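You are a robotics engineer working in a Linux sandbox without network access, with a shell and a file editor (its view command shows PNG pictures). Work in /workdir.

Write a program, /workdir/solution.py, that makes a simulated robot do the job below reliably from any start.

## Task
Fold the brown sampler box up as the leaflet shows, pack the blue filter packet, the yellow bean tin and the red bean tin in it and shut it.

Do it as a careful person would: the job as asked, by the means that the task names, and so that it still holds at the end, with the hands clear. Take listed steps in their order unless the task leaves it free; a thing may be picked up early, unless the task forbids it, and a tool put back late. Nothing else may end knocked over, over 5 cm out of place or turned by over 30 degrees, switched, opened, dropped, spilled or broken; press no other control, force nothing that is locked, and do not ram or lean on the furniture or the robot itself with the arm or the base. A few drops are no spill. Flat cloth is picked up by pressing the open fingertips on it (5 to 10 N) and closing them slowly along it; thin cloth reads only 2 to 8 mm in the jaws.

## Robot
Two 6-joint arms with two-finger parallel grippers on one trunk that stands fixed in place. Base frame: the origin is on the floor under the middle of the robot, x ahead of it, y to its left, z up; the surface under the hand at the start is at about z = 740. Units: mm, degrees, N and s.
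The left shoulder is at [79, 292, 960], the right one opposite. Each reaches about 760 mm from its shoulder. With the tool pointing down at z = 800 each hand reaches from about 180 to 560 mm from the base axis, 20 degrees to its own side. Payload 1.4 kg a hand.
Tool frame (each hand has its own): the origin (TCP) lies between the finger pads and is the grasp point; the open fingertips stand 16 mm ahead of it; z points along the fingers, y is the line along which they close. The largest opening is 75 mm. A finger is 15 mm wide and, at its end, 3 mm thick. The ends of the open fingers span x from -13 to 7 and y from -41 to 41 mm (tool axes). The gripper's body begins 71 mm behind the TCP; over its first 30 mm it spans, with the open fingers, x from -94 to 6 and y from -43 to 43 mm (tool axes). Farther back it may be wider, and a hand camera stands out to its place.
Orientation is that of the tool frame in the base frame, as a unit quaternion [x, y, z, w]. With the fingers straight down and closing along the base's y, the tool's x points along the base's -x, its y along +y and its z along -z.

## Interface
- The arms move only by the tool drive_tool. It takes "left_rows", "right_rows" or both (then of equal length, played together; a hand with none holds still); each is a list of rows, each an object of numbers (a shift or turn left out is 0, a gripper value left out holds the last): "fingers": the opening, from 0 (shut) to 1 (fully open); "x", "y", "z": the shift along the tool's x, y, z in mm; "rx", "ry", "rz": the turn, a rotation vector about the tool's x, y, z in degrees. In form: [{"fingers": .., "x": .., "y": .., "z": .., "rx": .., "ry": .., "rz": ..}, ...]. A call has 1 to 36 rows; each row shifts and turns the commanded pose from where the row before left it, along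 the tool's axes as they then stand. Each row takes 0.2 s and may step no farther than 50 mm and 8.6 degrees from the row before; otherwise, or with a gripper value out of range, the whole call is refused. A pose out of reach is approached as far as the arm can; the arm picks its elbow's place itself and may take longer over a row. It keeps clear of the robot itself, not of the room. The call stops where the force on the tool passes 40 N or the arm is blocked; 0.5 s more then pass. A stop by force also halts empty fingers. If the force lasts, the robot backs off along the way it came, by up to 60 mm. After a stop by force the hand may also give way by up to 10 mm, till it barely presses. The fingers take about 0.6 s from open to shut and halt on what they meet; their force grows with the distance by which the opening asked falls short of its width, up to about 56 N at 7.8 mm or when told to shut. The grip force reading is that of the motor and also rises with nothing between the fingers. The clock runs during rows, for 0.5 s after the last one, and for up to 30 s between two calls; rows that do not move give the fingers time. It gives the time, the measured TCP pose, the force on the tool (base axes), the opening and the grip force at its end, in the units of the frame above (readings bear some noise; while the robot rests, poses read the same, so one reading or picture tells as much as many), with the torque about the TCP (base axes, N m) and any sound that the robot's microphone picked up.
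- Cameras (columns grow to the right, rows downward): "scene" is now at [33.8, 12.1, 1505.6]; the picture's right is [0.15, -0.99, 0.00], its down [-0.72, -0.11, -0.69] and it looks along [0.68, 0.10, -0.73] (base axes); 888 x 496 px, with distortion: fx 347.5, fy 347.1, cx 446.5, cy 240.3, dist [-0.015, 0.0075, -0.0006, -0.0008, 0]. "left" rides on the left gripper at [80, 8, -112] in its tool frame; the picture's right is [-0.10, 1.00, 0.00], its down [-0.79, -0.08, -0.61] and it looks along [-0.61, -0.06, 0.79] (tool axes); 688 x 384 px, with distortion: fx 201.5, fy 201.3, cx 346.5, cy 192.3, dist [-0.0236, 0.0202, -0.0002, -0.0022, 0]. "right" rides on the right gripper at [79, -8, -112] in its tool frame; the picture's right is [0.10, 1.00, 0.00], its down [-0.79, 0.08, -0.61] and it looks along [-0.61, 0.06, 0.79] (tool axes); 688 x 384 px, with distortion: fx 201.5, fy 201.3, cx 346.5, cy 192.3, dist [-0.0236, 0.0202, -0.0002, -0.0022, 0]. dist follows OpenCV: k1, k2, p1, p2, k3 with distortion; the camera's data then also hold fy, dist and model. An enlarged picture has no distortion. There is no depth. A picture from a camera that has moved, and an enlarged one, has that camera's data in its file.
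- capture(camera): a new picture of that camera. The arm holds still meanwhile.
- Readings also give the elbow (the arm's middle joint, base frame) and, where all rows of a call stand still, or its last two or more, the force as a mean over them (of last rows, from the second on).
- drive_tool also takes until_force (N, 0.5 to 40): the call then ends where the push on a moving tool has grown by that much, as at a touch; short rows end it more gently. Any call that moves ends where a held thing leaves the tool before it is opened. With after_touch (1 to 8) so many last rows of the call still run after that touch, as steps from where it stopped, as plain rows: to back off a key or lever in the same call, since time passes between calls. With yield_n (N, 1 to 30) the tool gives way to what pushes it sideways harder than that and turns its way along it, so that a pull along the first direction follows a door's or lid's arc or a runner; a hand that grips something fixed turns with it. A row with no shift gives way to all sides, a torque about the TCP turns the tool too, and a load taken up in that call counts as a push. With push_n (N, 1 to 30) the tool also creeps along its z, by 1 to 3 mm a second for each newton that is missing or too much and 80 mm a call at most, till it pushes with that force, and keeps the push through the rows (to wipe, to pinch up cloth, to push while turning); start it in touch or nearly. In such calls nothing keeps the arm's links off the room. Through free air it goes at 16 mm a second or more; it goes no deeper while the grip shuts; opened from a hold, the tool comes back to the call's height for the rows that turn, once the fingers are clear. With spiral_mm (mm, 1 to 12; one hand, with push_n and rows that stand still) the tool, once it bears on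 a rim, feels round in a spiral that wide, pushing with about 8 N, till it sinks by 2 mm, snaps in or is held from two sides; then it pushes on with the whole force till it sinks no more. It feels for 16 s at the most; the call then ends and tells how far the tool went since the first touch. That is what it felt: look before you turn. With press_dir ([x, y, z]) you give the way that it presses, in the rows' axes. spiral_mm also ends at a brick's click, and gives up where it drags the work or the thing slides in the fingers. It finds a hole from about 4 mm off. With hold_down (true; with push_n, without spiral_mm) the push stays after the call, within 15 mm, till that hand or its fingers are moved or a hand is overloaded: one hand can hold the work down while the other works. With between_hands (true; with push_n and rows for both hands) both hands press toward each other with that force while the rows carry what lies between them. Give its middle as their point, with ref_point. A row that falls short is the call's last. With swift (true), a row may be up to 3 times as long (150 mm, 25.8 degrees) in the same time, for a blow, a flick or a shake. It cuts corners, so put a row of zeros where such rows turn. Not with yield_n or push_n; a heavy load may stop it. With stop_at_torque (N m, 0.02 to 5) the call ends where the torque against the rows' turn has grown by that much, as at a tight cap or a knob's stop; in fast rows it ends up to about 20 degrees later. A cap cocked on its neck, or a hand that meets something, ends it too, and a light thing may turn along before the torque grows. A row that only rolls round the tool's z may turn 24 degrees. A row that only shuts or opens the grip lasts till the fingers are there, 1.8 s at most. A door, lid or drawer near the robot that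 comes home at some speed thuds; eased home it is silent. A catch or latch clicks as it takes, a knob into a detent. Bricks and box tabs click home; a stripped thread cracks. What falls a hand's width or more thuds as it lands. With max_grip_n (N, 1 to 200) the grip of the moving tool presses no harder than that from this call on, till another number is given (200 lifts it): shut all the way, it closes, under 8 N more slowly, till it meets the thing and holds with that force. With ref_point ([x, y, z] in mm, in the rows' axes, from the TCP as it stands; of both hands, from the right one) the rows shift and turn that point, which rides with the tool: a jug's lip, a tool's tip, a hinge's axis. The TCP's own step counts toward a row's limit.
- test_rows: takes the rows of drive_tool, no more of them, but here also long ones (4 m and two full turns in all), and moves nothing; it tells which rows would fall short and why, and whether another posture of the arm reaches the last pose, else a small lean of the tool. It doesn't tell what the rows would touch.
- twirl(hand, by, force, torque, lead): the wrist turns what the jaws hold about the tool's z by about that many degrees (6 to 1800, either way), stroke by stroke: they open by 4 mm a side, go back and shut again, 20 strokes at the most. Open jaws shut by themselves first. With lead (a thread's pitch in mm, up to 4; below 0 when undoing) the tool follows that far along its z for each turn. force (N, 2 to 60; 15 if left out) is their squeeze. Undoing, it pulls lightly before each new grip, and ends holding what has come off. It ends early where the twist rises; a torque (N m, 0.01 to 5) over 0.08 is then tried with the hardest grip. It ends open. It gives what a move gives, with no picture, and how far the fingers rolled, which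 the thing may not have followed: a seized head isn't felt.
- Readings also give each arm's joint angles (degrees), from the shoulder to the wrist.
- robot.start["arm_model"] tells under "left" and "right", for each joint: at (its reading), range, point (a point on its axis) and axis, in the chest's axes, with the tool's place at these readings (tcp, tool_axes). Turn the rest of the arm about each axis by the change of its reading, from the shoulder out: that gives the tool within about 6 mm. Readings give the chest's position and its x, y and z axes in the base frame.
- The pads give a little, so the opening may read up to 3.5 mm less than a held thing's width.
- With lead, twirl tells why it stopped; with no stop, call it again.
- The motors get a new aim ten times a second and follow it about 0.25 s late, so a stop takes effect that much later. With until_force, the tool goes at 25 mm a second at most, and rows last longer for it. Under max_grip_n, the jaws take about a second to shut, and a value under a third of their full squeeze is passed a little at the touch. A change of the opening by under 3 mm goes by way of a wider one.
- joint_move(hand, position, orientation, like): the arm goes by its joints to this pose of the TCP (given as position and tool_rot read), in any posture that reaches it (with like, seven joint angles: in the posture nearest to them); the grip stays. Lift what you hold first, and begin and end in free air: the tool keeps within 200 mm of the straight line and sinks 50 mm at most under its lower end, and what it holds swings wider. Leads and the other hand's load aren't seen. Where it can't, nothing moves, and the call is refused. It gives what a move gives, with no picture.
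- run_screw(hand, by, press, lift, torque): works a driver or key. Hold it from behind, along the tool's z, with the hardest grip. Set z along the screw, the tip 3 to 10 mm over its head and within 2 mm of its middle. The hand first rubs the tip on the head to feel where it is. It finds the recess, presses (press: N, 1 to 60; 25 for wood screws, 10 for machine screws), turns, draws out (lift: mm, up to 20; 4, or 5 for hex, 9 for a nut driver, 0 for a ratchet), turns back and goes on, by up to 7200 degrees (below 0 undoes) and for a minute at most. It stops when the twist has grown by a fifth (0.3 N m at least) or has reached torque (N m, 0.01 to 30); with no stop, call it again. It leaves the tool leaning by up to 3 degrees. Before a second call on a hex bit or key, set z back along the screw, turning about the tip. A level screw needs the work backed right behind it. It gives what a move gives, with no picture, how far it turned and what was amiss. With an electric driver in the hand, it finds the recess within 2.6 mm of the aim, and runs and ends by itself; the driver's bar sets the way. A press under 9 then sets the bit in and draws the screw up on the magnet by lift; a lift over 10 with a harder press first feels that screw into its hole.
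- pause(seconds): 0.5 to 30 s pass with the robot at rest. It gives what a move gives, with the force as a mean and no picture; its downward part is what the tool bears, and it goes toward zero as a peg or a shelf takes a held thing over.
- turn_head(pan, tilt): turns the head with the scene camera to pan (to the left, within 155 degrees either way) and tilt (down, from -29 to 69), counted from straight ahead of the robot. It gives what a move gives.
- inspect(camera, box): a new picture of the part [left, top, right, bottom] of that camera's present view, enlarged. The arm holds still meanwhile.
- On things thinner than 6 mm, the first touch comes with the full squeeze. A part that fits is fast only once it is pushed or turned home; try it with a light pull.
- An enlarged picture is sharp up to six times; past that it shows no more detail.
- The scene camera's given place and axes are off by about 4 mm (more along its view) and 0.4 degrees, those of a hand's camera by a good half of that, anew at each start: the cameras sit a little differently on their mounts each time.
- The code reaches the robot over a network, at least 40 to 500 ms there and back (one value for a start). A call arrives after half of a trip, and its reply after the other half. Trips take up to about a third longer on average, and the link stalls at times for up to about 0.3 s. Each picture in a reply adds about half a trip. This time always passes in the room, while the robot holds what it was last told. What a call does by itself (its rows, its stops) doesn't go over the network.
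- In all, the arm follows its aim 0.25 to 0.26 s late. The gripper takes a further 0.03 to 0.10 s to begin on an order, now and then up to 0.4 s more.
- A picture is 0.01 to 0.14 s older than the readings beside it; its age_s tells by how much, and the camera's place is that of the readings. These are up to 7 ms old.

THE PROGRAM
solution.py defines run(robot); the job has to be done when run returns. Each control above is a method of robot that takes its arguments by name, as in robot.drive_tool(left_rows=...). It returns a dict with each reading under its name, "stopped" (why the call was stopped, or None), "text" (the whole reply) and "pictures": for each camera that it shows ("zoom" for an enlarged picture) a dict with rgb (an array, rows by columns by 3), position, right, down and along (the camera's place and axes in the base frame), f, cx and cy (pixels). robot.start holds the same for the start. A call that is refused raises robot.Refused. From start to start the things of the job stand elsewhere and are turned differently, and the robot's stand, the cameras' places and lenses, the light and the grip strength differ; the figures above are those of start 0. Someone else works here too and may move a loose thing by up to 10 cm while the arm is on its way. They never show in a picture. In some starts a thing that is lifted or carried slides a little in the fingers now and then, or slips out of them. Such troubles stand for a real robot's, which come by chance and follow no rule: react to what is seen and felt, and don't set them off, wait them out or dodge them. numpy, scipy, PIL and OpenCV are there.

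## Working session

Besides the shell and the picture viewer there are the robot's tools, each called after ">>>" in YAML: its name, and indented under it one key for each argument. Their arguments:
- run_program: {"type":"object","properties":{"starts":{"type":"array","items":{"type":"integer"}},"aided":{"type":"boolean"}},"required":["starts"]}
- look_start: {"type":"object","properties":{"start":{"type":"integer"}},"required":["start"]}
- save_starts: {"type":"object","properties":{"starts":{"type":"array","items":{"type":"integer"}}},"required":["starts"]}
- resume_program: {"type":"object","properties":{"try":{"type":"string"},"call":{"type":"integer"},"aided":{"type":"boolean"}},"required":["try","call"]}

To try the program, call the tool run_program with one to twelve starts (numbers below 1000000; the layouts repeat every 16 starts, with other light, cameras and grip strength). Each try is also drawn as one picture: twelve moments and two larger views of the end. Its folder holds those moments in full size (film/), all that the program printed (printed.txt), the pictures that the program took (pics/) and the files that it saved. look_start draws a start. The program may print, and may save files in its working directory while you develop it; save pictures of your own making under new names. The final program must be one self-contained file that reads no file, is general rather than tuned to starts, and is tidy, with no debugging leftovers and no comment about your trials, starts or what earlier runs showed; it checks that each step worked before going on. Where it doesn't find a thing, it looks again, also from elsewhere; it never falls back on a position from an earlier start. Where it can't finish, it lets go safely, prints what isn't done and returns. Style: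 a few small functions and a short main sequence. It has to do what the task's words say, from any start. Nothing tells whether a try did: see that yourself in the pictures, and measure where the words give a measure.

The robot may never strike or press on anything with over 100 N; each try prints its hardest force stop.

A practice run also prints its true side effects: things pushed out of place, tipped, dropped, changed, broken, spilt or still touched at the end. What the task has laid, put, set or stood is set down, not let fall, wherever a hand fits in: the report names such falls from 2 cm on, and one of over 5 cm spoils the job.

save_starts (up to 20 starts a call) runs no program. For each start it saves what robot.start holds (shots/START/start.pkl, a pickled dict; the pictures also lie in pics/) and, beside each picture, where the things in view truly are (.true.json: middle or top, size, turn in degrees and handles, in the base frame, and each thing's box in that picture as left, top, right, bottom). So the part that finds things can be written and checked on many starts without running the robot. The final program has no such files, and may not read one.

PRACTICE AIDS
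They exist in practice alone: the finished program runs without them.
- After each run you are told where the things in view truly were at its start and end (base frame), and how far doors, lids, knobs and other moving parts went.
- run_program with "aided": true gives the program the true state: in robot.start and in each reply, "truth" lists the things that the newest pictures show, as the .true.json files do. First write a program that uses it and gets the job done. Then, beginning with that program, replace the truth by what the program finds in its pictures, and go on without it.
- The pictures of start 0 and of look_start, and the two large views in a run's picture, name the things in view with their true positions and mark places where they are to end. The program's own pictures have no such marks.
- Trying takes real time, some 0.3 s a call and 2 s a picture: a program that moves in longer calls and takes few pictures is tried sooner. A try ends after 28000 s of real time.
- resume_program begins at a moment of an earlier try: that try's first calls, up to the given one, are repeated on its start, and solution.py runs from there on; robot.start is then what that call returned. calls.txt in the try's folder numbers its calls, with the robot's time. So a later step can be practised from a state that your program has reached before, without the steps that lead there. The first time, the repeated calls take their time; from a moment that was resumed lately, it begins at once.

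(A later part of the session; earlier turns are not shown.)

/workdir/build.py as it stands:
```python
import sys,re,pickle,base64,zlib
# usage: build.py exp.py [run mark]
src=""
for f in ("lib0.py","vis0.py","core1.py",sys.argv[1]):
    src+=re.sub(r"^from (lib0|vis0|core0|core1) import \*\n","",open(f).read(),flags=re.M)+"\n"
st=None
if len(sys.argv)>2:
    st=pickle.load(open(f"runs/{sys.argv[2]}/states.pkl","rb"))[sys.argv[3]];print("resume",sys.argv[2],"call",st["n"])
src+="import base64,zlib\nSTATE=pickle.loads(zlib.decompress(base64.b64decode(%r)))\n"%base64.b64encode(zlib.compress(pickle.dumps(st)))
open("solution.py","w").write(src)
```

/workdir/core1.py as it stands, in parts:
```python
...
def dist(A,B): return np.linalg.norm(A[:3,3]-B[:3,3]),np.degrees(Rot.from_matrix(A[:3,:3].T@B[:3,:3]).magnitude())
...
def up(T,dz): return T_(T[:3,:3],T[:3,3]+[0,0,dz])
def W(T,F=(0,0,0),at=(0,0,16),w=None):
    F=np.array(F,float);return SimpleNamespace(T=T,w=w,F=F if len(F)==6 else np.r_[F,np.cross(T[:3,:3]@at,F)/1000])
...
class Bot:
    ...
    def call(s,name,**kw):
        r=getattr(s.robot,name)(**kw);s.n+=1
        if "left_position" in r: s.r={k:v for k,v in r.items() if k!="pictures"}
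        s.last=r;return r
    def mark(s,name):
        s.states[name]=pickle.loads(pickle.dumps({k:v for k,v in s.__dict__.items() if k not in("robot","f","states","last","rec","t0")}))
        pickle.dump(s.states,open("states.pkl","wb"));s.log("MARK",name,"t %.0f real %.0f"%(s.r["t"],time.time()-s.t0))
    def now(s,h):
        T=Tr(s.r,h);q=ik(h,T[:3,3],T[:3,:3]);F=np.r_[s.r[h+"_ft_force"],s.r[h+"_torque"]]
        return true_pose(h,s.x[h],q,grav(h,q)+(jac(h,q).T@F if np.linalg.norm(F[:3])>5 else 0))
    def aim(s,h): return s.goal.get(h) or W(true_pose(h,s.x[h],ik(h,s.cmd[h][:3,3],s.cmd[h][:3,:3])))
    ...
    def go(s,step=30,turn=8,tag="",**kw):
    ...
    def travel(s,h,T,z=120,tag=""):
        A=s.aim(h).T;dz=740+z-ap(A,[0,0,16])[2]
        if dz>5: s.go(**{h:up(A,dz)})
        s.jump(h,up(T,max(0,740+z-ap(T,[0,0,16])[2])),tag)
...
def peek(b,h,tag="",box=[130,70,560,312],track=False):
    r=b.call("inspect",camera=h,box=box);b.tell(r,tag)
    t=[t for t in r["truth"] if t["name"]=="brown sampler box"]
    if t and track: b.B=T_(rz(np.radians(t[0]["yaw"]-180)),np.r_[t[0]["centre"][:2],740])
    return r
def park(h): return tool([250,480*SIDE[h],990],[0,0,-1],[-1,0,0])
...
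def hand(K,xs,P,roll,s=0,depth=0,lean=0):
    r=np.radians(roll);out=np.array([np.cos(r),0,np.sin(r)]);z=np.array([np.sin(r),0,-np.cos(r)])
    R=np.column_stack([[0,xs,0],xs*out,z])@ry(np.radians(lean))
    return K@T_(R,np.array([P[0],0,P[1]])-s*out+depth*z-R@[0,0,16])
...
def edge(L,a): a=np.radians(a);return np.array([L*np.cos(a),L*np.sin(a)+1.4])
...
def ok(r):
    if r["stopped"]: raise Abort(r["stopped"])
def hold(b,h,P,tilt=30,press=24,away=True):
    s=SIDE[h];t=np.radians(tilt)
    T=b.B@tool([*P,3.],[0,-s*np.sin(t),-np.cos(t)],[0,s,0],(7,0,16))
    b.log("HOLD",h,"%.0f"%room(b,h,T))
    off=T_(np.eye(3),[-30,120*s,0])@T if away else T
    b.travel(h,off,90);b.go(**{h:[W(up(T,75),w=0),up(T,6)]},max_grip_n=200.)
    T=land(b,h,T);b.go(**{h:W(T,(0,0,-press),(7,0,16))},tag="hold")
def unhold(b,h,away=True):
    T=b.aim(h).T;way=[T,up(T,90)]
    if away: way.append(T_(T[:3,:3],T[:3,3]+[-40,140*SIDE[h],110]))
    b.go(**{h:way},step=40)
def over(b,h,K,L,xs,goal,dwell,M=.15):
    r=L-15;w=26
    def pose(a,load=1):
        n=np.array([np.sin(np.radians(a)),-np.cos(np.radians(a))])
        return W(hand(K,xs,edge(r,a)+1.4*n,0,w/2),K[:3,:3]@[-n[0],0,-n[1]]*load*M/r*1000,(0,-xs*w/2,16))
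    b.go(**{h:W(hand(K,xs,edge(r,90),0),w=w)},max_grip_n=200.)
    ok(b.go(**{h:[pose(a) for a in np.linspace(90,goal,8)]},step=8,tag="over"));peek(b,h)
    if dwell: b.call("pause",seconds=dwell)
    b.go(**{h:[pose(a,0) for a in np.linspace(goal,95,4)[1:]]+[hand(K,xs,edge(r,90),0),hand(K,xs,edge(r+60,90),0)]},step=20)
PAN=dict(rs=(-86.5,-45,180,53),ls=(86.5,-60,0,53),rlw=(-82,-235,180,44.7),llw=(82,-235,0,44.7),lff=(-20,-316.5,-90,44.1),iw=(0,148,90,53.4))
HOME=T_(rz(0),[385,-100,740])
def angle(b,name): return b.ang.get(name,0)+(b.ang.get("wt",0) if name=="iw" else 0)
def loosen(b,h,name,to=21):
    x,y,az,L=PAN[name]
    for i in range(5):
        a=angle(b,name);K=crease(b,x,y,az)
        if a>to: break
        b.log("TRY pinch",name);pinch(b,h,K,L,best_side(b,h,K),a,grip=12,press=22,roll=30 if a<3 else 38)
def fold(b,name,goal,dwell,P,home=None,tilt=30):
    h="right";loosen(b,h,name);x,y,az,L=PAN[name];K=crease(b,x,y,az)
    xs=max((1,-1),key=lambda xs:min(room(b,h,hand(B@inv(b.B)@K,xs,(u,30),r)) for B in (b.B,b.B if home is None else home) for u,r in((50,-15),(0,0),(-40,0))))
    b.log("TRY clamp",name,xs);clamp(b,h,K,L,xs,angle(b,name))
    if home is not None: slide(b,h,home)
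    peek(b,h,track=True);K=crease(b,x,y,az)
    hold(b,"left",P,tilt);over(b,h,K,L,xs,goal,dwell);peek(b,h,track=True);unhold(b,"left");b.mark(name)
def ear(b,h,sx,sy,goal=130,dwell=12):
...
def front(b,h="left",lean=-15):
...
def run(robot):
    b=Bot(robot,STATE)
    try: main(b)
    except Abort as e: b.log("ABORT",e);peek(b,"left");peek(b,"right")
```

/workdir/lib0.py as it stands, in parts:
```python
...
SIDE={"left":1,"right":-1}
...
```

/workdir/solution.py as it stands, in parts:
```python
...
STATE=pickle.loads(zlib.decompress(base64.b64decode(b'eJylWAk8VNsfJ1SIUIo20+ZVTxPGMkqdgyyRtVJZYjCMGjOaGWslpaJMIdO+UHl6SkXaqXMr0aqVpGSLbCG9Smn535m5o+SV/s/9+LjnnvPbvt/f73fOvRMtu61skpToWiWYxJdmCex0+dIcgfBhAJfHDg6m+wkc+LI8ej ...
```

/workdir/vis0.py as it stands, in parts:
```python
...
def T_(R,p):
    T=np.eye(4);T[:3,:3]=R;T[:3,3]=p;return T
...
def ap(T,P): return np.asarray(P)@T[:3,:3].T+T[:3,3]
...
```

```bash
cd /workdir && for r in 024 025 026 027 028 029; do echo == $r; grep -h -e "roll" -e "SEE" -e "squeeze" -e "press" -e TRY runs/${r}_start6/log.txt | cut -c1-150 | awk '/TRY/{p=($3=="pinch")} p' | grep -v TRY | sed 's/tip \[[^]]*\]//' | cut -c1-125 | head -44; done | grep -v -e "press r" | head -120
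```

```text
== 024
57 squeeze r  e [ 0.6 -0.6  1.1] 0.3 F [ 4 -2 20] w 65.6 g 11.1 
58 roll v 62.6 r  e [-5.4 -0.2 -3.8] 1.1 F [-1 -1 18] w 48.4 g 0.1 
61    SEE  llw=3.4 | [ 1.8 -0.5  2. ] 0 0
69 squeeze r  e [ 0.9 -1.5  1.5] 0.4 F [ 3 -2 20] w 65.4 g 10.5 
70 roll v 58.6 r  e [-0.2 -2.1 -0.8] 0.5 F [ 1 -1 17] w 59.8 g 6.7 
71 roll v 58.6 r  e [-7.  -1.3 -8.1] 1.8 F [ 1 -1 11] w 35.7 g 0.1 
74    SEE  llw=18.9 | [1.  0.1 2. ] 0 0
81 squeeze r  e [ 3.3 -3.5  1.3] 1.2 F [ 3 -1 22] w 65.1 g 10.4 
82 roll v 61.4 r  e [ 2.8  5.4 -4.4] 1.4 F [ 2  5 22] w 41.8 g 0.0 
85    SEE  llw=18.9 | [-0.7 -5.   2. ] 0 0
92 squeeze r  e [ 2.2 -3.8  1. ] 1.1 F [ 1  0 19] w 64.4 g 10.6 
93 roll v 58.2 r  e [ 2.7  4.2 -2.7] 1.2 F [ 2  4 23] w 46.8 g 0.0 
94 roll v 58.2 r  e [ 2.7  5.8 -6.3] 1.9 F [ 3  3 17] w 34.8 g 0.0 
97    SEE  lff=6.8 llw=18.9 | [ 0.3 -5.   2. ] 0 0
104 squeeze r  e [ 1.8 -4.9 -0. ] 1.0 F [ 0 -2 18] w 63.4 g 12.1 
105 roll v 56.2 r  e [ 2.2 -1.5  0.9] 0.6 F [ 0  3 26] w 57.8 g 9.3 
106 roll v 56.2 r  e [ 1.7 -0.7 -2.2] 0.4 F [-2  0 14] w 45.1 g 1.5 
109    SEE  lff=25.4 llw=18.9 | [-0.6 12.   1. ] 0 0
== 025
55 squeeze r  e [0.8 3.8 0.2] 0.9 F [-2  3 22] w 65.0 g 12.2 
56 roll v 63.4 r  e [ 6.6  3.9 -5.5] 1.9 F [ 3  2 20] w 45.5 g 0.0 
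59    SEE  rs=8.6 | [-4.2  0.2  1. ] 0 0
65 squeeze r  e [ 0.5  3.5 -0.2] 0.8 F [-2  3 22] w 65.7 g 10.2 
66 roll v 61.3 r  e [-0.9  1.1 -3.2] 0.9 F [-5 -3 17] w 52.4 g 3.5 
69    SEE  rs=25.9 | [ 8.  -0.6  1. ] -1 0
== 026
55 squeeze r  e [0.5 3.6 0.5] 0.6 F [-3  1 26] w 65.3 g 13.0 
56 roll v 64.0 r  e [ 7.3  3.7 -5.4] 2.2 F [ 4  3 20] w 44.6 g 0.1 
59    SEE  rs=9.3 | [-5.2  0.1  1. ] 0 0
64 squeeze r  e [0.9 3.2 0.2] 0.7 F [-3  2 26] w 65.9 g 9.4 
65 roll v 61.2 r  e [ 0.2  1.7 -2.1] 0.7 F [-1  1 18] w 54.2 g 2.9 
68    SEE  rs=26.0 | [6.  0.3 1. ] -1 0
101 squeeze r  e [1.  1.7 0.4] 0.7 F [ 3  1 23] w 68.5 g 13.7 
102 roll v 66.5 r  e [-3.1  0.8 -1.5] 0.9 F [-3  1 26] w 64.1 g 6.7 
105    SEE  llw=0.7 ls=16.7 rs=67.0 | [ 1. -1.  1.] 0 0
113 squeeze r  e [0.1 0.6 1.7] 0.4 F [ 3  1 25] w 69.0 g 12.6 
114 roll v 60.3 r  e [-1.9  0.9 -1. ] 0.7 F [-7  2 30] w 55.6 g 4.3 
117    SEE  llw=0.7 ls=32.6 rs=66.6 | [-9.   0.8  1. ] 0 0
== 027
55 squeeze r  e [0.3 3.4 0.7] 0.8 F [-2  2 25] w 65.5 g 13.4 
56 roll v 64.2 r  e [ 6.6  3.8 -5.5] 2.2 F [ 4  2 19] w 44.7 g 0.0 
59    SEE  rs=9.3 | [-5.3  1.1  1. ] 0 0
65 squeeze r  e [-0.1  3.1  0. ] 0.8 F [-3  1 22] w 65.0 g 7.1 
66 roll v 60.7 r  e [ 0.2  1.4 -1.6] 0.6 F [-3  0 19] w 56.7 g 4.3 
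69    SEE  rs=25.7 | [ 3.  -0.8  1. ] 0 0
99 squeeze r  e [ 0.9  0.8 -0.3] 0.5 F [ 3  1 23] w 69.5 g 11.5 
100 roll v 67.3 r  e [-2.1  0.6 -2.5] 0.7 F [-2  1 22] w 57.1 g 0.1 
103    SEE  ls=16.5 rs=39.5 | [-2.  -0.1  1. ] 0 0
111 squeeze r  e [ 1.3  1.2 -0.6] 0.3 F [-1  0 22] w 70.0 g 9.8 
112 roll v 60.8 r  e [-1.6  0.2 -4.1] 0.7 F [ 0  1 17] w 50.6 g 2.2 
115    SEE  llw=0.7 ls=32.7 rs=39.6 | [-12.   -0.4   1. ] 0 0
138 press l  e [1.6 0.5 1.6] 0.8 F [ 2 -2 24] w 74.4 g 0.0 
139 squeeze l  e [1.2 0.9 1.9] 0.6 F [ 0  0 25] w 66.6 g 10.2 
140 roll v 65.1 l  e [1.  0.7 0.8] 6.6 F [ 3 -2 23] w 61.0 g 8.3 
143    SEE  iw=-0.7 lbe=-11.2 lfe=-11.0 ls=87.3 rs=39.8 wt=3.7 | [-0.3  5.   2. ] 0 0
151 press l  e [3.6 0.7 0.1] 1.0 F [ 2 -2 24] w 74.4 g 0.1 
152 squeeze l  e [ 2.9  1.1 -0. ] 1.0 F [ 2  1 23] w 65.9 g 7.3 
153 roll v 62.7 l  e [ 0.7  7.1 -2. ] 11.6 F [-1  5 19] w 53.1 g 7.3 
156    SEE  iw=3.7 lbe=-11.2 lfe=-11.0 ls=87.3 rs=39.8 wt=5.2 | [0. 0. 2.] 0 0
164 press l  e [2.  1.1 0.7] 0.9 F [ 1 -2 25] w 74.5 g 0.2 
165 squeeze l  e [2.3 2.4 1.4] 0.7 F [ 0  2 26] w 64.6 g 8.8 
166 roll v 60.7 l  e [ 1.2  3.9 -0. ] 12.1 F [ 2  0 21] w 54.8 g 6.2 
169    SEE  iw=6.5 lbe=-11.2 lfe=-11.0 ls=87.2 rs=39.8 wt=5.4 | [-0.1  1.   2. ] 0 0
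177 press l  e [2.9 1.2 1.5] 1.0 F [ 2 -2 25] w 74.9 g 0.2 
178 squeeze l  e [2.1 2.1 1.3] 0.8 F [ 0  0 26] w 66.4 g 8.3 
179 roll v 61.0 l  e [ 1.2  7.1 -0.8] 11.4 F [-1  4 19] w 52.4 g 6.5 
182    SEE  iw=10.1 lbe=-11.1 lfe=-11.0 ls=87.2 rs=39.8 wt=6.3 | [-1.  -0.1  2. ] 0 0
188    SEE  bw=-8.3 fw=6.4 iw=10.1 lbe=-11.1 lfe=127.8 ls=92.5 rfe=0.7 rs=39.8 wt=6.6 | [ 4.3 -4.8 13. ] 5 6
192    SEE  iw=10.1 lbe=-11.1 lfe=76.5 ls=85.2 rs=39.8 wt=6.6 | [-50.8  71.4   2. ] -46 0
199    SEE  iw=10.1 lbe=-11.1 lfe=76.5 ls=85.2 rs=39.8 wt=6.6 | [-0.  0.  2.] 0 0
203    SEE  iw=10.1 lbe=-11.1 lfe=76.5 ls=85.2 rs=39.8 wt=6.6 | [-0.  0.  2.] 0 0
== 028
55 squeeze r  e [0.4 3.2 0.7] 0.6 F [-2  2 25] w 65.5 g 12.5 
56 roll v 64.2 r  e [ 7.6  3.4 -5.2] 2.2 F [ 4  3 20] w 45.7 g 0.1 
59    SEE  rs=8.5 | [-5.2  0.1  1. ] 0 0
65 squeeze r  e [0.5 3.4 0.3] 0.6 F [-2  0 22] w 64.9 g 14.0 
66 roll v 60.8! r  e [0. 0. 0.] 0.0 F [-4 -2  1] w 48.3 g 0.2 stopped in row 6 (right hand): the force on the tool passed 
69    SEE  rs=25.0 | [ 5.  -0.7  2. ] -1 0
90 squeeze r  e [1.2 1.5 1.5] 0.3 F [ 3  3 25] w 67.6 g 9.8 
91 roll v 65.8 r  e [-2.7  1.1 -1.2] 0.8 F [-4  1 26] w 62.9 g 7.6 
94    SEE  lfe=0.9 llw=0.7 ls=15.9 rbe=-9.6 rfe=-9.4 rs=86.7 | [3. 0. 1.] 0 0
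102 squeeze r  e [3.2 1.4 1.2] 0.4 F [ 0  0 25] w 67.5 g 8.5 
103 roll v 60.0 r  e [-1.8  1.5 -3.6] 0.7 F [ 1  1 20] w 47.9 g 8.0 
106    SEE  lfe=0.8 llw=0.7 ls=31.3 rbe=-9.6 rs=86.1 | [-10.  -1.   1.] 0 0
123 squeeze r  e [0.1 4.3 2.4] 0.8 F [ 0  1 25] w 69.0 g 7.7 
124 roll v 67.0 r  e [ 0.7 -2.2 -4.3] 0.9 F [ 0 -1 21] w 52.4 g 0.2 
127    SEE  lbe=-11.5 lfe=-11.3 ls=83.6 rbe=-9.6 rfe=-9.3 rs=86.0 wt=4.9 | [1. 0. 2.] 0 0
133 squeeze r  e [0.4 3.8 0.4] 1.0 F [ 2  2 22] w 70.0 g 12.5 
134 roll v 65.0 r  e [-0.9 -0.1 -3.7] 0.2 F [-2 -1 20] w 57.5 g 5.1 
137    SEE  iw=3.1 lbe=-11.5 lfe=-11.3 ls=80.9 rbe=-9.5 rfe=-9.3 rs=86.0 wt=11.5 | [ 0.1 -8.   2. ] 0 0
149    SEE  iw=3.1 lbe=-11.3 lfe=-11.8 ls=72.7 rbe=-9.5 rfe=-9.3 rs=86.0 wt=11.5 | [1. 1. 1.] 0 0
152    SEE  iw=3.1 lbe=-11.3 lfe=-11.8 ls=72.7 rbe=-9.5 rfe=-9.3 rs=86.0 wt=11.5 | [1. 1. 1.] 0 0
157    SEE  bw=0.8 fw=-3.9 iw=3.1 lbe=-11.2 lfe=-11.7 ls=76.3 rbe=-9.5 rfe=7.8 rs=120.9 wt=8.6 | [ 3.1 -5.9  3. ] 0 1
160    SEE  fw=-0.8 iw=3.1 lbe=-11.2 lfe=-11.6 ls=76.3 rbe=-9.5 rfe=1.6 rs=86.9 wt=9.8 | [ 30.4 -22.5   2. ] -7 0
165    SEE  iw=3.1 lbe=-11.2 lfe=-11.6 ls=76.3 rbe=-9.5 rfe=1.6 rs=86.9 wt=9.8 | [ 0.1 -1.   1. ] 0 0
167    SEE  fw=1.4 iw=4.5 lbe=-11.2 lfe=-11.6 ls=76.3 rbe=-9.5 rfe=1.6 rs=86.4 wt=13.6 | [  3.8 -77.2   2. ] 0 0
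169    SEE  fw=1.2 iw=6.1 lbe=-11.1 lfe=-11.6 ls=76.3 rbe=-9.5 rfe=1.6 rs=85.8 wt=16.2 | [  4.5 -89.2   2. ] 0 0
171    SEE  fw=0.9 iw=5.1 lbe=-11.1 lfe=-11.6 ls=76.3 rbe=-9.5 rfe=1.6 rs=85.7 wt=14.6 | [  4.6 -90.2   1. ] 0 0
173    SEE  fw=0.9 iw=5.1 lbe=-11.1 lfe=-11.6 ls=76.3 rbe=-9.5 rfe=1.6 rs=85.7 wt=14.6 | [  4.6 -90.2   1. ] 0 0
175    SEE  fw=0.7 iw=5.0 lbe=-11.1 lfe=-11.6 ls=76.3 rbe=-9.5 rfe=1.6 rs=85.7 wt=14.4 | [  4.6 -90.2   1. ] 0 0
178    SEE  fw=0.7 iw=5.0 lbe=-11.1 lfe=-11.6 ls=76.3 rbe=-9.5 rfe=1.6 rs=85.7 wt=14.4 | [  4.6 -90.2   1. ] 0 0
180    SEE  fw=0.7 iw=5.0 lbe=-11.1 lfe=-11.6 ls=76.3 rbe=-9.5 rfe=1.6 rs=85.7 wt=14.4 | [  4.6 -90.2   1. ] 0 0
== 029
54 squeeze r  e [ 1.   2.8 -0.1] 0.4 F [-1  1 25] w 65.4 g 9.6 
55 roll v 64.1 r  e [ 4.5  2.4 -3.6] 1.3 F [-1  2 20] w 50.4 g 0.0 
58    SEE  rs=11.4 | [-4.2  0.2  1. ] 0 0
64 squeeze r  e [0.7 1.8 0.3] 0.4 F [-2  0 26] w 65.2 g 11.7 
65 roll v 60.3 r  e [-0.7  0.6 -2.2] 0.7 F [-4 -1 18] w 53.7 g 4.0 
68    SEE  rs=27.2 | [6.  0.3 2. ] 0 0
```

```bash
cd /workdir && python3 - <<'EOF'
s=open('core1.py').read()
i=s.index("def over(");j=s.index("PAN=dict(")
s=s[:i]+'''def miss(b,h,at=(0,0,16)): return ap(b.now(h),at)-ap(b.aim(h).T,at)
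def over(b,h,K,L,xs,goal,dwell):
    r=L-15;w=28;at=(0,-xs*w/2,16);F=0
    def pose(a,f=0):
        n=np.array([np.sin(np.radians(a)),-np.cos(np.radians(a))])
        return W(hand(K,xs,edge(r,a)+1.4*n,0,w/2),K[:3,:3]@[-f,0,-n[1]*f*.7],at)
    b.go(**{h:W(hand(K,xs,edge(r,90),0),w=w)},max_grip_n=200.)
    F=6.
    for a in (110,130,goal-8,goal,goal):
        ok(b.go(**{h:pose(a,F)},step=8,tag="over %d F %.1f"%(a,F)))
        F=float(np.clip(F+.3*miss(b,h,at)@K[:3,0],0,12))*(1 if a==goal else .9)
    peek(b,h)
    if dwell: b.call("pause",seconds=dwell)
    b.go(**{h:[pose(a) for a in np.linspace(goal,95,4)[1:]]+[hand(K,xs,edge(r,90),0),hand(K,xs,edge(r+60,90),0)]},step=20)
'''+s[j:]
s=s.replace("rs=(-86.5,-45,180,53)","rs=(-86.5,-55,180,53)").replace("iw=(0,148,90,53.4)","iw=(-45,148,90,56.2)").replace("[385,-100,740]","[385,-95,740]").replace("roll=30 if a<3 else 38","roll=30 if a<3 else 35")
open('core1.py','w').write(s)
EOF
cat > e12.py <<'EOF'
def main(b):
    b.go(right=75)
    fold(b,"rs",150,12,(45,55),HOME,35)
    if b.ang["rs"]<70: return
    fold(b,"ls",150,12,(-35,55),None,35)
    if min(b.ang["rs"],b.ang["ls"])<78: return
    loosen(b,"right","iw",17);b.mark("iw")
    hold(b,"right",(0,-45),away=False);b.mark("held")
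    ear(b,"left",1,1)
    ear(b,"left",-1,1);b.mark("ears")
    if min(b.ang["rfe"],b.ang["lfe"])<55: return
    front(b);b.mark("front")
EOF
python3 build.py e12.py 006_start6 cal
```

```text
resume 006_start6 call 48
```

>>> resume_program:
  try: "006_start6"
  call: 48
  aided: true

```text
start 6: the program crashed; ended at 247 s after 93 calls; force stops 0; side effects: none; picture: runs/037_start6/film.png
truly, at the start (base frame, mm): brown sampler box middle [429.0, -128.0, 741.0], turned 177.0 degrees; blue filter packet middle [647.0, -15.0, 749.0], turned -3.0 degrees; brown sampler box inside top [429.0, -130.0, 743.0], turned 177.0 degrees; yellow bean tin middle [262.0, 92.0, 750.0], turned 103.0 degrees; red bean tin middle [657.0, 79.0, 750.0], turned -140.0 degrees; brown sampler box right side middle [316.0, -122.0, 741.0], turned to 0.0 degrees (shut 90.0, open 0.0); brown sampler box right back ear middle [310.0, -239.0, 741.0], turned to 0.0 degrees (shut 90.0, open 0.0); brown sampler box back wall middle [423.0, -246.0, 741.0], turned to -0.0 degrees (shut 90.0, open 0.0); brown sampler box right front ear middle [323.0, -5.0, 741.0], turned to -0.0 degrees (shut 90.0, open 0.0); brown sampler box front wall middle [436.0, -10.0, 741.0], turned to -0.0 degrees (shut 90.0, open 0.0); brown sampler box left side middle [542.0, -135.0, 741.0], turned to 0.0 degrees (shut 90.0, open 0.0); brown sampler box left back ear middle [535.0, -252.0, 741.0], turned to 0.0 degrees (shut 90.0, open 0.0); brown sampler box right lid wing middle [313.0, -357.0, 741.0], turned to 0.0 degrees (shut 90.0, open 0.0); brown sampler box inner wall middle [439.0, 49.0, 741.0], turned to -0.0 degrees (shut 90.0, open 0.0); brown sampler box wall top middle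 [438.0, 20.0, 741.0], turned to -0.0 degrees (shut 90.0, open 0.0); brown sampler box lid middle [416.0, -359.0, 741.0], turned to 0.0 degrees (shut 90.0, open 0.0)
truly, at the end (base frame, mm): brown sampler box middle [368.0, -94.0, 741.0], turned 179.0 degrees; blue filter packet middle [647.0, -15.0, 749.0], turned -3.0 degrees; brown sampler box inside top [368.0, -96.0, 743.0], turned 179.0 degrees; yellow bean tin middle [262.0, 92.0, 750.0], turned 103.0 degrees; red bean tin middle [657.0, 79.0, 750.0], turned -140.0 degrees; brown sampler box left back ear middle [455.0, -214.0, 768.0], turned to -0.4 degrees (shut 90.0, open 0.0); brown sampler box left side middle [458.0, -96.0, 768.0], turned to 82.6 degrees (shut 90.0, open 0.0); brown sampler box right front ear middle [281.0, 26.0, 768.0], turned to -0.3 degrees (shut 90.0, open 0.0); brown sampler box inner wall middle [372.0, 84.0, 742.0], turned to -0.0 degrees (shut 90.0, open 0.0); brown sampler box back wall middle [365.0, -212.0, 742.0], turned to 0.0 degrees (shut 90.0, open 0.0); brown sampler box wall top middle [372.0, 54.0, 742.0], turned to -0.0 degrees (shut 90.0, open 0.0); brown sampler box front wall middle [371.0, 24.0, 742.0], turned to 0.1 degrees (shut 90.0, open 0.0); brown sampler box left front ear middle [461.0, 21.0, 768.0], turned to -0.4 degrees (shut 90.0, open 0.0); brown sampler box right back ear middle [275.0, -209.0, 768.0], turned to -0.3 degrees (shut 90.0, open 0.0); brown sampler box right side middle [278.0, -92.0, 768.0], turned to 82.4 degrees (shut 90.0, open 0.0); brown sampler box left lid wing middle [465.0, -331.0, 742.0], turned to 0.4 degrees (shut 90.0, open 0.0)
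truly, parts that move: brown sampler box right side turns from 90 (shut) to 0 (open) degrees: 0 at the start, 0 to 140.1 on the way, 82.4 at the end; brown sampler box right back ear turns from 90 (shut) to 0 (open) degrees: 0 at the start, -11.3 to 0.2 on the way, -0.3 at the end; brown sampler box back wall turns from 90 (shut) to 0 (open) degrees: -0 at the start, -0.2 to 0.4 on the way, 0 at the end; brown sampler box right front ear turns from 90 (shut) to 0 (open) degrees: -0 at the start, -11.3 to -0 on the way, -0.3 at the end; brown sampler box front wall turns from 90 (shut) to 0 (open) degrees: -0 at the start, -0 to 0.5 on the way, 0.1 at the end; brown sampler box left side turns from 90 (shut) to 0 (open) degrees: 0 at the start, 0 to 138.9 on the way, 82.6 at the end; brown sampler box left back ear turns from 90 (shut) to 0 (open) degrees: 0 at the start, -8.7 to 0.1 on the way, -0.4 at the end; brown sampler box right lid wing turns from 90 (shut) to 0 (open) degrees: 0 at the start, 0 to 0 on the way, 0 at the end
Traceback (most recent call last):
  File "solution.py", line 408, in run
    try: main(b)
         ~~~~^^^
  File "solution.py", line 417, in main
    loosen(b,"right","iw",17);b.mark("iw")
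    ~~~~~~^^^^^^^^^^^^^^^^^^^
  File "solution.py", line 337, in loosen
    b.log("TRY pinch",name);pinch(b,h,K,L,best_side(b,h,K),a,grip=12,press=22,roll=30 if a<3 else 35)
                            ~~~~~^^^^^^^^^^^^^^^^^^^^^^^^^^^^^^^^^^^^^^^^^^^^^^^^^^^^^^^^^^^^^^^^^^^^
  File "solution.py", line 266, in pinch
    b.travel(h,T,70)
    ~~~~~~~~^^^^^^^^
  File "solution.py", line 232, in travel
    s.jump(h,up(T,max(0,740+z-ap(T,[0,0,16])[2])),tag)
    ~~~~~~^^^^^^^^^^^^^^^^^^^^^^^^^^^^^^^^^^^^^^^^^^^^
  File "solution.py", line 226, in jump
    r=s.call("joint_move",hand=h,position=list(map(float,C[:3,3])),orientation=list(map(float,Rot.from_matrix(C[:3,:3]).as_quat())),like=list(map(float,np.insert(q,2,0))))
  File "solution.py", line 179, in call
    r=getattr(s.robot,name)(**kw);s.n+=1
Refused: it found no way there; nothing moved
```

```bash
cd /workdir && cut -c1-170 $(ls -d runs/* | tail -1)/log.txt | grep -v -e "press" -e squeeze -e " roll"
```

```text
49 TRY pinch rs
59    SEE  rs=13.8 | [-3.2  0.2  1. ] 0 0
59 TRY pinch rs
68    SEE  rs=27.1 | [ 6.  -0.7  1. ] 0 0
68 TRY clamp rs 1
71 grip r tip [-106.9  -54.2   13.4] e [7.1 0.8 5.7] 1.8 F [-4  4 14] w 17.6 g 22.4 
72 raise r tip [-83.2 -55.9  36.7] e [ 3.3 -0.9  1.6] 1.1 F [-1  0  2] w 2.6 g 25.3 
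73 clamp r tip [-82.9 -55.4  36.3] e [ 3.6 -0.4  1.2] 1.2 F [1 1 1] w 2.2 g 51.6 
74 slide r tip [-128.2  -27.1   33. ] e [ 4.   0.9 -2.1] 0.8 F [3 1 0] w 2.3 g 52.1 
75    SEE  ls=1.3 rs=88.2 | [ 6. -1.  2.] -1 0
75 HOLD left 57
83 hold l tip [42.9 50.   2.9] e [-2.1  0.7  0.7] 0.7 F [ 0  0 27] w 0.0 g 40.3 
85 over 110 F 6.0 r tip [-59.6 -56.6  35.6] e [ 1.2 -1.6 -1.9] 0.8 F [-7 -3 -1] w 28.7 g 1.7 
86 over 130 F 5.1 r tip [-49.2 -56.2  30.9] e [-0.1 -1.2 -0.5] 0.4 F [-7 -2  2] w 28.7 g 2.3 
87 over 142 F 4.6 r tip [-43.7 -55.9  27.1] e [-0.3 -0.9  1.2] 0.4 F [-8 -2  5] w 28.7 g 2.2 
88 over 150 F 4.2 r tip [-41.5 -55.5  25.7] e [-1.2 -0.5  4.1] 0.4 F [-6  0  9] w 28.3 g 1.8 
89 over 150 F 4.6 r tip [-41.1 -56.   24.9] e [-0.8 -1.   3.3] 0.4 F [-7 -1  8] w 28.5 g 2.3 
90    SEE  ls=1.3 rbe=-10.7 rfe=-10.8 rs=139.8 | [0. 0. 1.] 0 0
93    SEE  ls=1.2 rs=83.4 | [0. 0. 1.] 0 0
94 MARK rs t 162 real 146
94 TRY pinch ls
105    SEE  ls=16.1 rs=82.7 | [-10.    0.8   1. ] 0 0
105 TRY pinch ls
117    SEE  ls=29.4 rs=82.5 | [-6.  -0.1  1. ] 0 0
117 TRY clamp ls 1
120 grip r tip [112.9 -59.6  17.6] e [0.3 0.4 9.7] 0.9 F [ 6 -1  8] w 14.8 g 18.9 
121 raise r tip [ 82.1 -58.7  32.6] e [-4.4  1.3 -0.8] 1.2 F [3 1 1] w 2.2 g 24.1 
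122 clamp r tip [ 81.5 -58.6  32.3] e [-5.   1.4 -1.1] 1.3 F [ 1 -1  0] w 2.2 g 52.1 
123    SEE  ls=88.1 rs=82.4 | [-7.   1.9  2. ] 0 0
123 HOLD left 64
129 hold l tip [-39.7  53.    0.2] e [-4.7  3.7 -3.3] 1.7 F [-2  2 26] w 0.0 g 40.4 
131 over 110 F 6.0 r tip [ 54.2 -60.4  35.2] e [-6.6 -0.4 -2.4] 1.6 F [ 7  1 -3] w 28.4 g 2.1 
132 over 130 F 3.6 r tip [ 48.3 -60.5  31.4] e [-0.8 -0.5  0. ] 0.4 F [5 0 2] w 28.7 g 1.5 
133 over 142 F 3.0 r tip [ 44.  -60.2  28. ] e [ 0.6 -0.2  2.1] 0.4 F [ 4 -1  5] w 28.7 g 1.2 
134 over 150 F 2.9 r tip [ 43.9 -59.9  26.3] e [3.6 0.1 4.7] 0.5 F [ 4 -1 10] w 28.6 g 1.0 
135 over 150 F 4.0 r tip [ 42.2 -60.1  24.8] e [ 1.9 -0.1  3.2] 0.5 F [ 2 -2  7] w 28.7 g 2.1 
136    SEE  lbe=-8.7 lfe=-8.7 ls=138.7 rs=82.4 | [ 0. -1.  1.] 0 0
139    SEE  ls=82.6 rs=82.4 | [ 0. -1.  1.] 0 0
140 MARK ls t 246 real 289
140 TRY pinch iw
```

```bash
cd /workdir && python3 - <<'EOF'
s=open('core1.py').read()
i=s.index("def unhold(");j=s.index("def miss(")
s=s[:i]+'''def stow(b,h):
    if dist(b.aim(h).T,park(h))[0]>20: b.travel(h,park(h),110)
def unhold(b,h):
    T=b.aim(h).T;b.go(**{h:[T,up(T,80),T_(T[:3,:3],T[:3,3]+[-20,80*SIDE[h],115])]},step=40);stow(b,h)
'''+s[j:]
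s=s.replace("""    try: main(b)
""","""    try:
        if STATE and STATE["ang"]: peek(b,"right","RESUMED")
        main(b)
""").replace("    except Abort as e:","    except (Abort,robot.Refused) as e:")
open('core1.py','w').write(s)
EOF
cat > e12.py <<'EOF'
def main(b):
    if min(b.ang["rs"],b.ang["ls"])<78: return
    stow(b,"left")
    loosen(b,"right","iw",17);b.mark("iw")
    hold(b,"right",(0,-45),away=False);b.mark("held")
    ear(b,"left",1,1)
    ear(b,"left",-1,1);b.mark("ears")
    if min(b.ang["rfe"],b.ang["lfe"])<55: return
    front(b);b.mark("front")
EOF
python3 build.py e12.py 037_start6 ls; tail -3 runs/037_start6/calls.txt
```

```text
resume 037_start6 call 140
138 243.1 s drive_tool
139 243.3 s inspect
140 246.5 s drive_tool
```

>>> resume_program:
  try: "037_start6"
  call: 140
  aided: true

```text
start 6: the program ran to its end; ended at 242 s after 1 calls; force stops 0; side effects: none; picture: runs/038_start6/film.png
truly, at the start (base frame, mm): brown sampler box middle [429.0, -128.0, 741.0], turned 177.0 degrees; blue filter packet middle [647.0, -15.0, 749.0], turned -3.0 degrees; brown sampler box inside top [429.0, -130.0, 743.0], turned 177.0 degrees; yellow bean tin middle [262.0, 92.0, 750.0], turned 103.0 degrees; red bean tin middle [657.0, 79.0, 750.0], turned -140.0 degrees; brown sampler box right side middle [316.0, -122.0, 741.0], turned to 0.0 degrees (shut 90.0, open 0.0); brown sampler box right back ear middle [310.0, -239.0, 741.0], turned to 0.0 degrees (shut 90.0, open 0.0); brown sampler box back wall middle [423.0, -246.0, 741.0], turned to -0.0 degrees (shut 90.0, open 0.0); brown sampler box right front ear middle [323.0, -5.0, 741.0], turned to -0.0 degrees (shut 90.0, open 0.0); brown sampler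 box front wall middle [436.0, -10.0, 741.0], turned to -0.0 degrees (shut 90.0, open 0.0); brown sampler box left side middle [542.0, -135.0, 741.0], turned to 0.0 degrees (shut 90.0, open 0.0); brown sampler box left back ear middle [535.0, -252.0, 741.0], turned to 0.0 degrees (shut 90.0, open 0.0); brown sampler box right lid wing middle [313.0, -357.0, 741.0], turned to 0.0 degrees (shut 90.0, open 0.0); brown sampler box inner wall middle [439.0, 49.0, 741.0], turned to -0.0 degrees (shut 90.0, open 0.0); brown sampler box wall top middle [438.0, 20.0, 741.0], turned to -0.0 degrees (shut 90.0, open 0.0); brown sampler box lid middle [416.0, -359.0, 741.0], turned to 0.0 degrees (shut 90.0, open 0.0)
truly, at the end (base frame, mm): brown sampler box middle [393.0, -95.0, 741.0], turned 179.0 degrees; blue filter packet middle [647.0, -15.0, 749.0], turned -3.0 degrees; brown sampler box inside top [393.0, -97.0, 743.0], turned 179.0 degrees; yellow bean tin middle [262.0, 92.0, 750.0], turned 103.0 degrees; red bean tin middle [657.0, 79.0, 750.0], turned -140.0 degrees; brown sampler box right front ear middle [301.0, 24.0, 767.0], turned to 0.0 degrees (shut 90.0, open 0.0); brown sampler box left back ear middle [503.0, -215.0, 742.0], turned to 1.0 degrees (shut 90.0, open 0.0); brown sampler box left side middle [506.0, -98.0, 742.0], turned to 0.1 degrees (shut 90.0, open 0.0); brown sampler box back wall middle [390.0, -214.0, 742.0], turned to 0.0 degrees (shut 90.0, open 0.0); brown sampler box inner wall middle [397.0, 82.0, 742.0], turned to -0.0 degrees (shut 90.0, open 0.0); brown sampler box wall top middle [396.0, 53.0, 742.0], turned to -0.1 degrees (shut 90.0, open 0.0); brown sampler box front wall middle [395.0, 23.0, 742.0], turned to 0.2 degrees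 (shut 90.0, open 0.0); brown sampler box right side middle [298.0, -93.0, 767.0], turned to 72.0 degrees (shut 90.0, open 0.0); brown sampler box right back ear middle [295.0, -211.0, 767.0], turned to 0.1 degrees (shut 90.0, open 0.0); brown sampler box left lid wing middle [490.0, -332.0, 742.0], turned to 0.3 degrees (shut 90.0, open 0.0); brown sampler box left front ear middle [508.0, 20.0, 742.0], turned to 0.4 degrees (shut 90.0, open 0.0)
truly, parts that move: brown sampler box right side turns from 90 (shut) to 0 (open) degrees: 0 at the start, 0 to 123.3 on the way, 72 at the end; brown sampler box right back ear turns from 90 (shut) to 0 (open) degrees: 0 at the start, 0 to 0.1 on the way, 0.1 at the end; brown sampler box back wall turns from 90 (shut) to 0 (open) degrees: -0 at the start, -0 to 0.3 on the way, 0 at the end; brown sampler box right front ear turns from 90 (shut) to 0 (open) degrees: -0 at the start, -0 to -0 on the way, 0 at the end; brown sampler box front wall turns from 90 (shut) to 0 (open) degrees: -0 at the start, -0 to 0.4 on the way, 0.2 at the end; brown sampler box left side turns from 90 (shut) to 0 (open) degrees: 0 at the start, -0.2 to 0.4 on the way, 0.1 at the end; brown sampler box left back ear turns from 90 (shut) to 0 (open) degrees: 0 at the start, 0 to 1 on the way, 1 at the end; brown sampler box right lid wing turns from 90 (shut) to 0 (open) degrees: 0 at the start, 0 to 0.1 on the way, 0.1 at the end
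```

```bash
cd /workdir && cut -c1-170 $(ls -d runs/* | tail -1)/log.txt | grep -v -e "press" -e squeeze -e " roll"
```

```text
141    SEE RESUMED lbe=1.0 rs=72.0 | [25.  -0.6  1. ] 0 0
```

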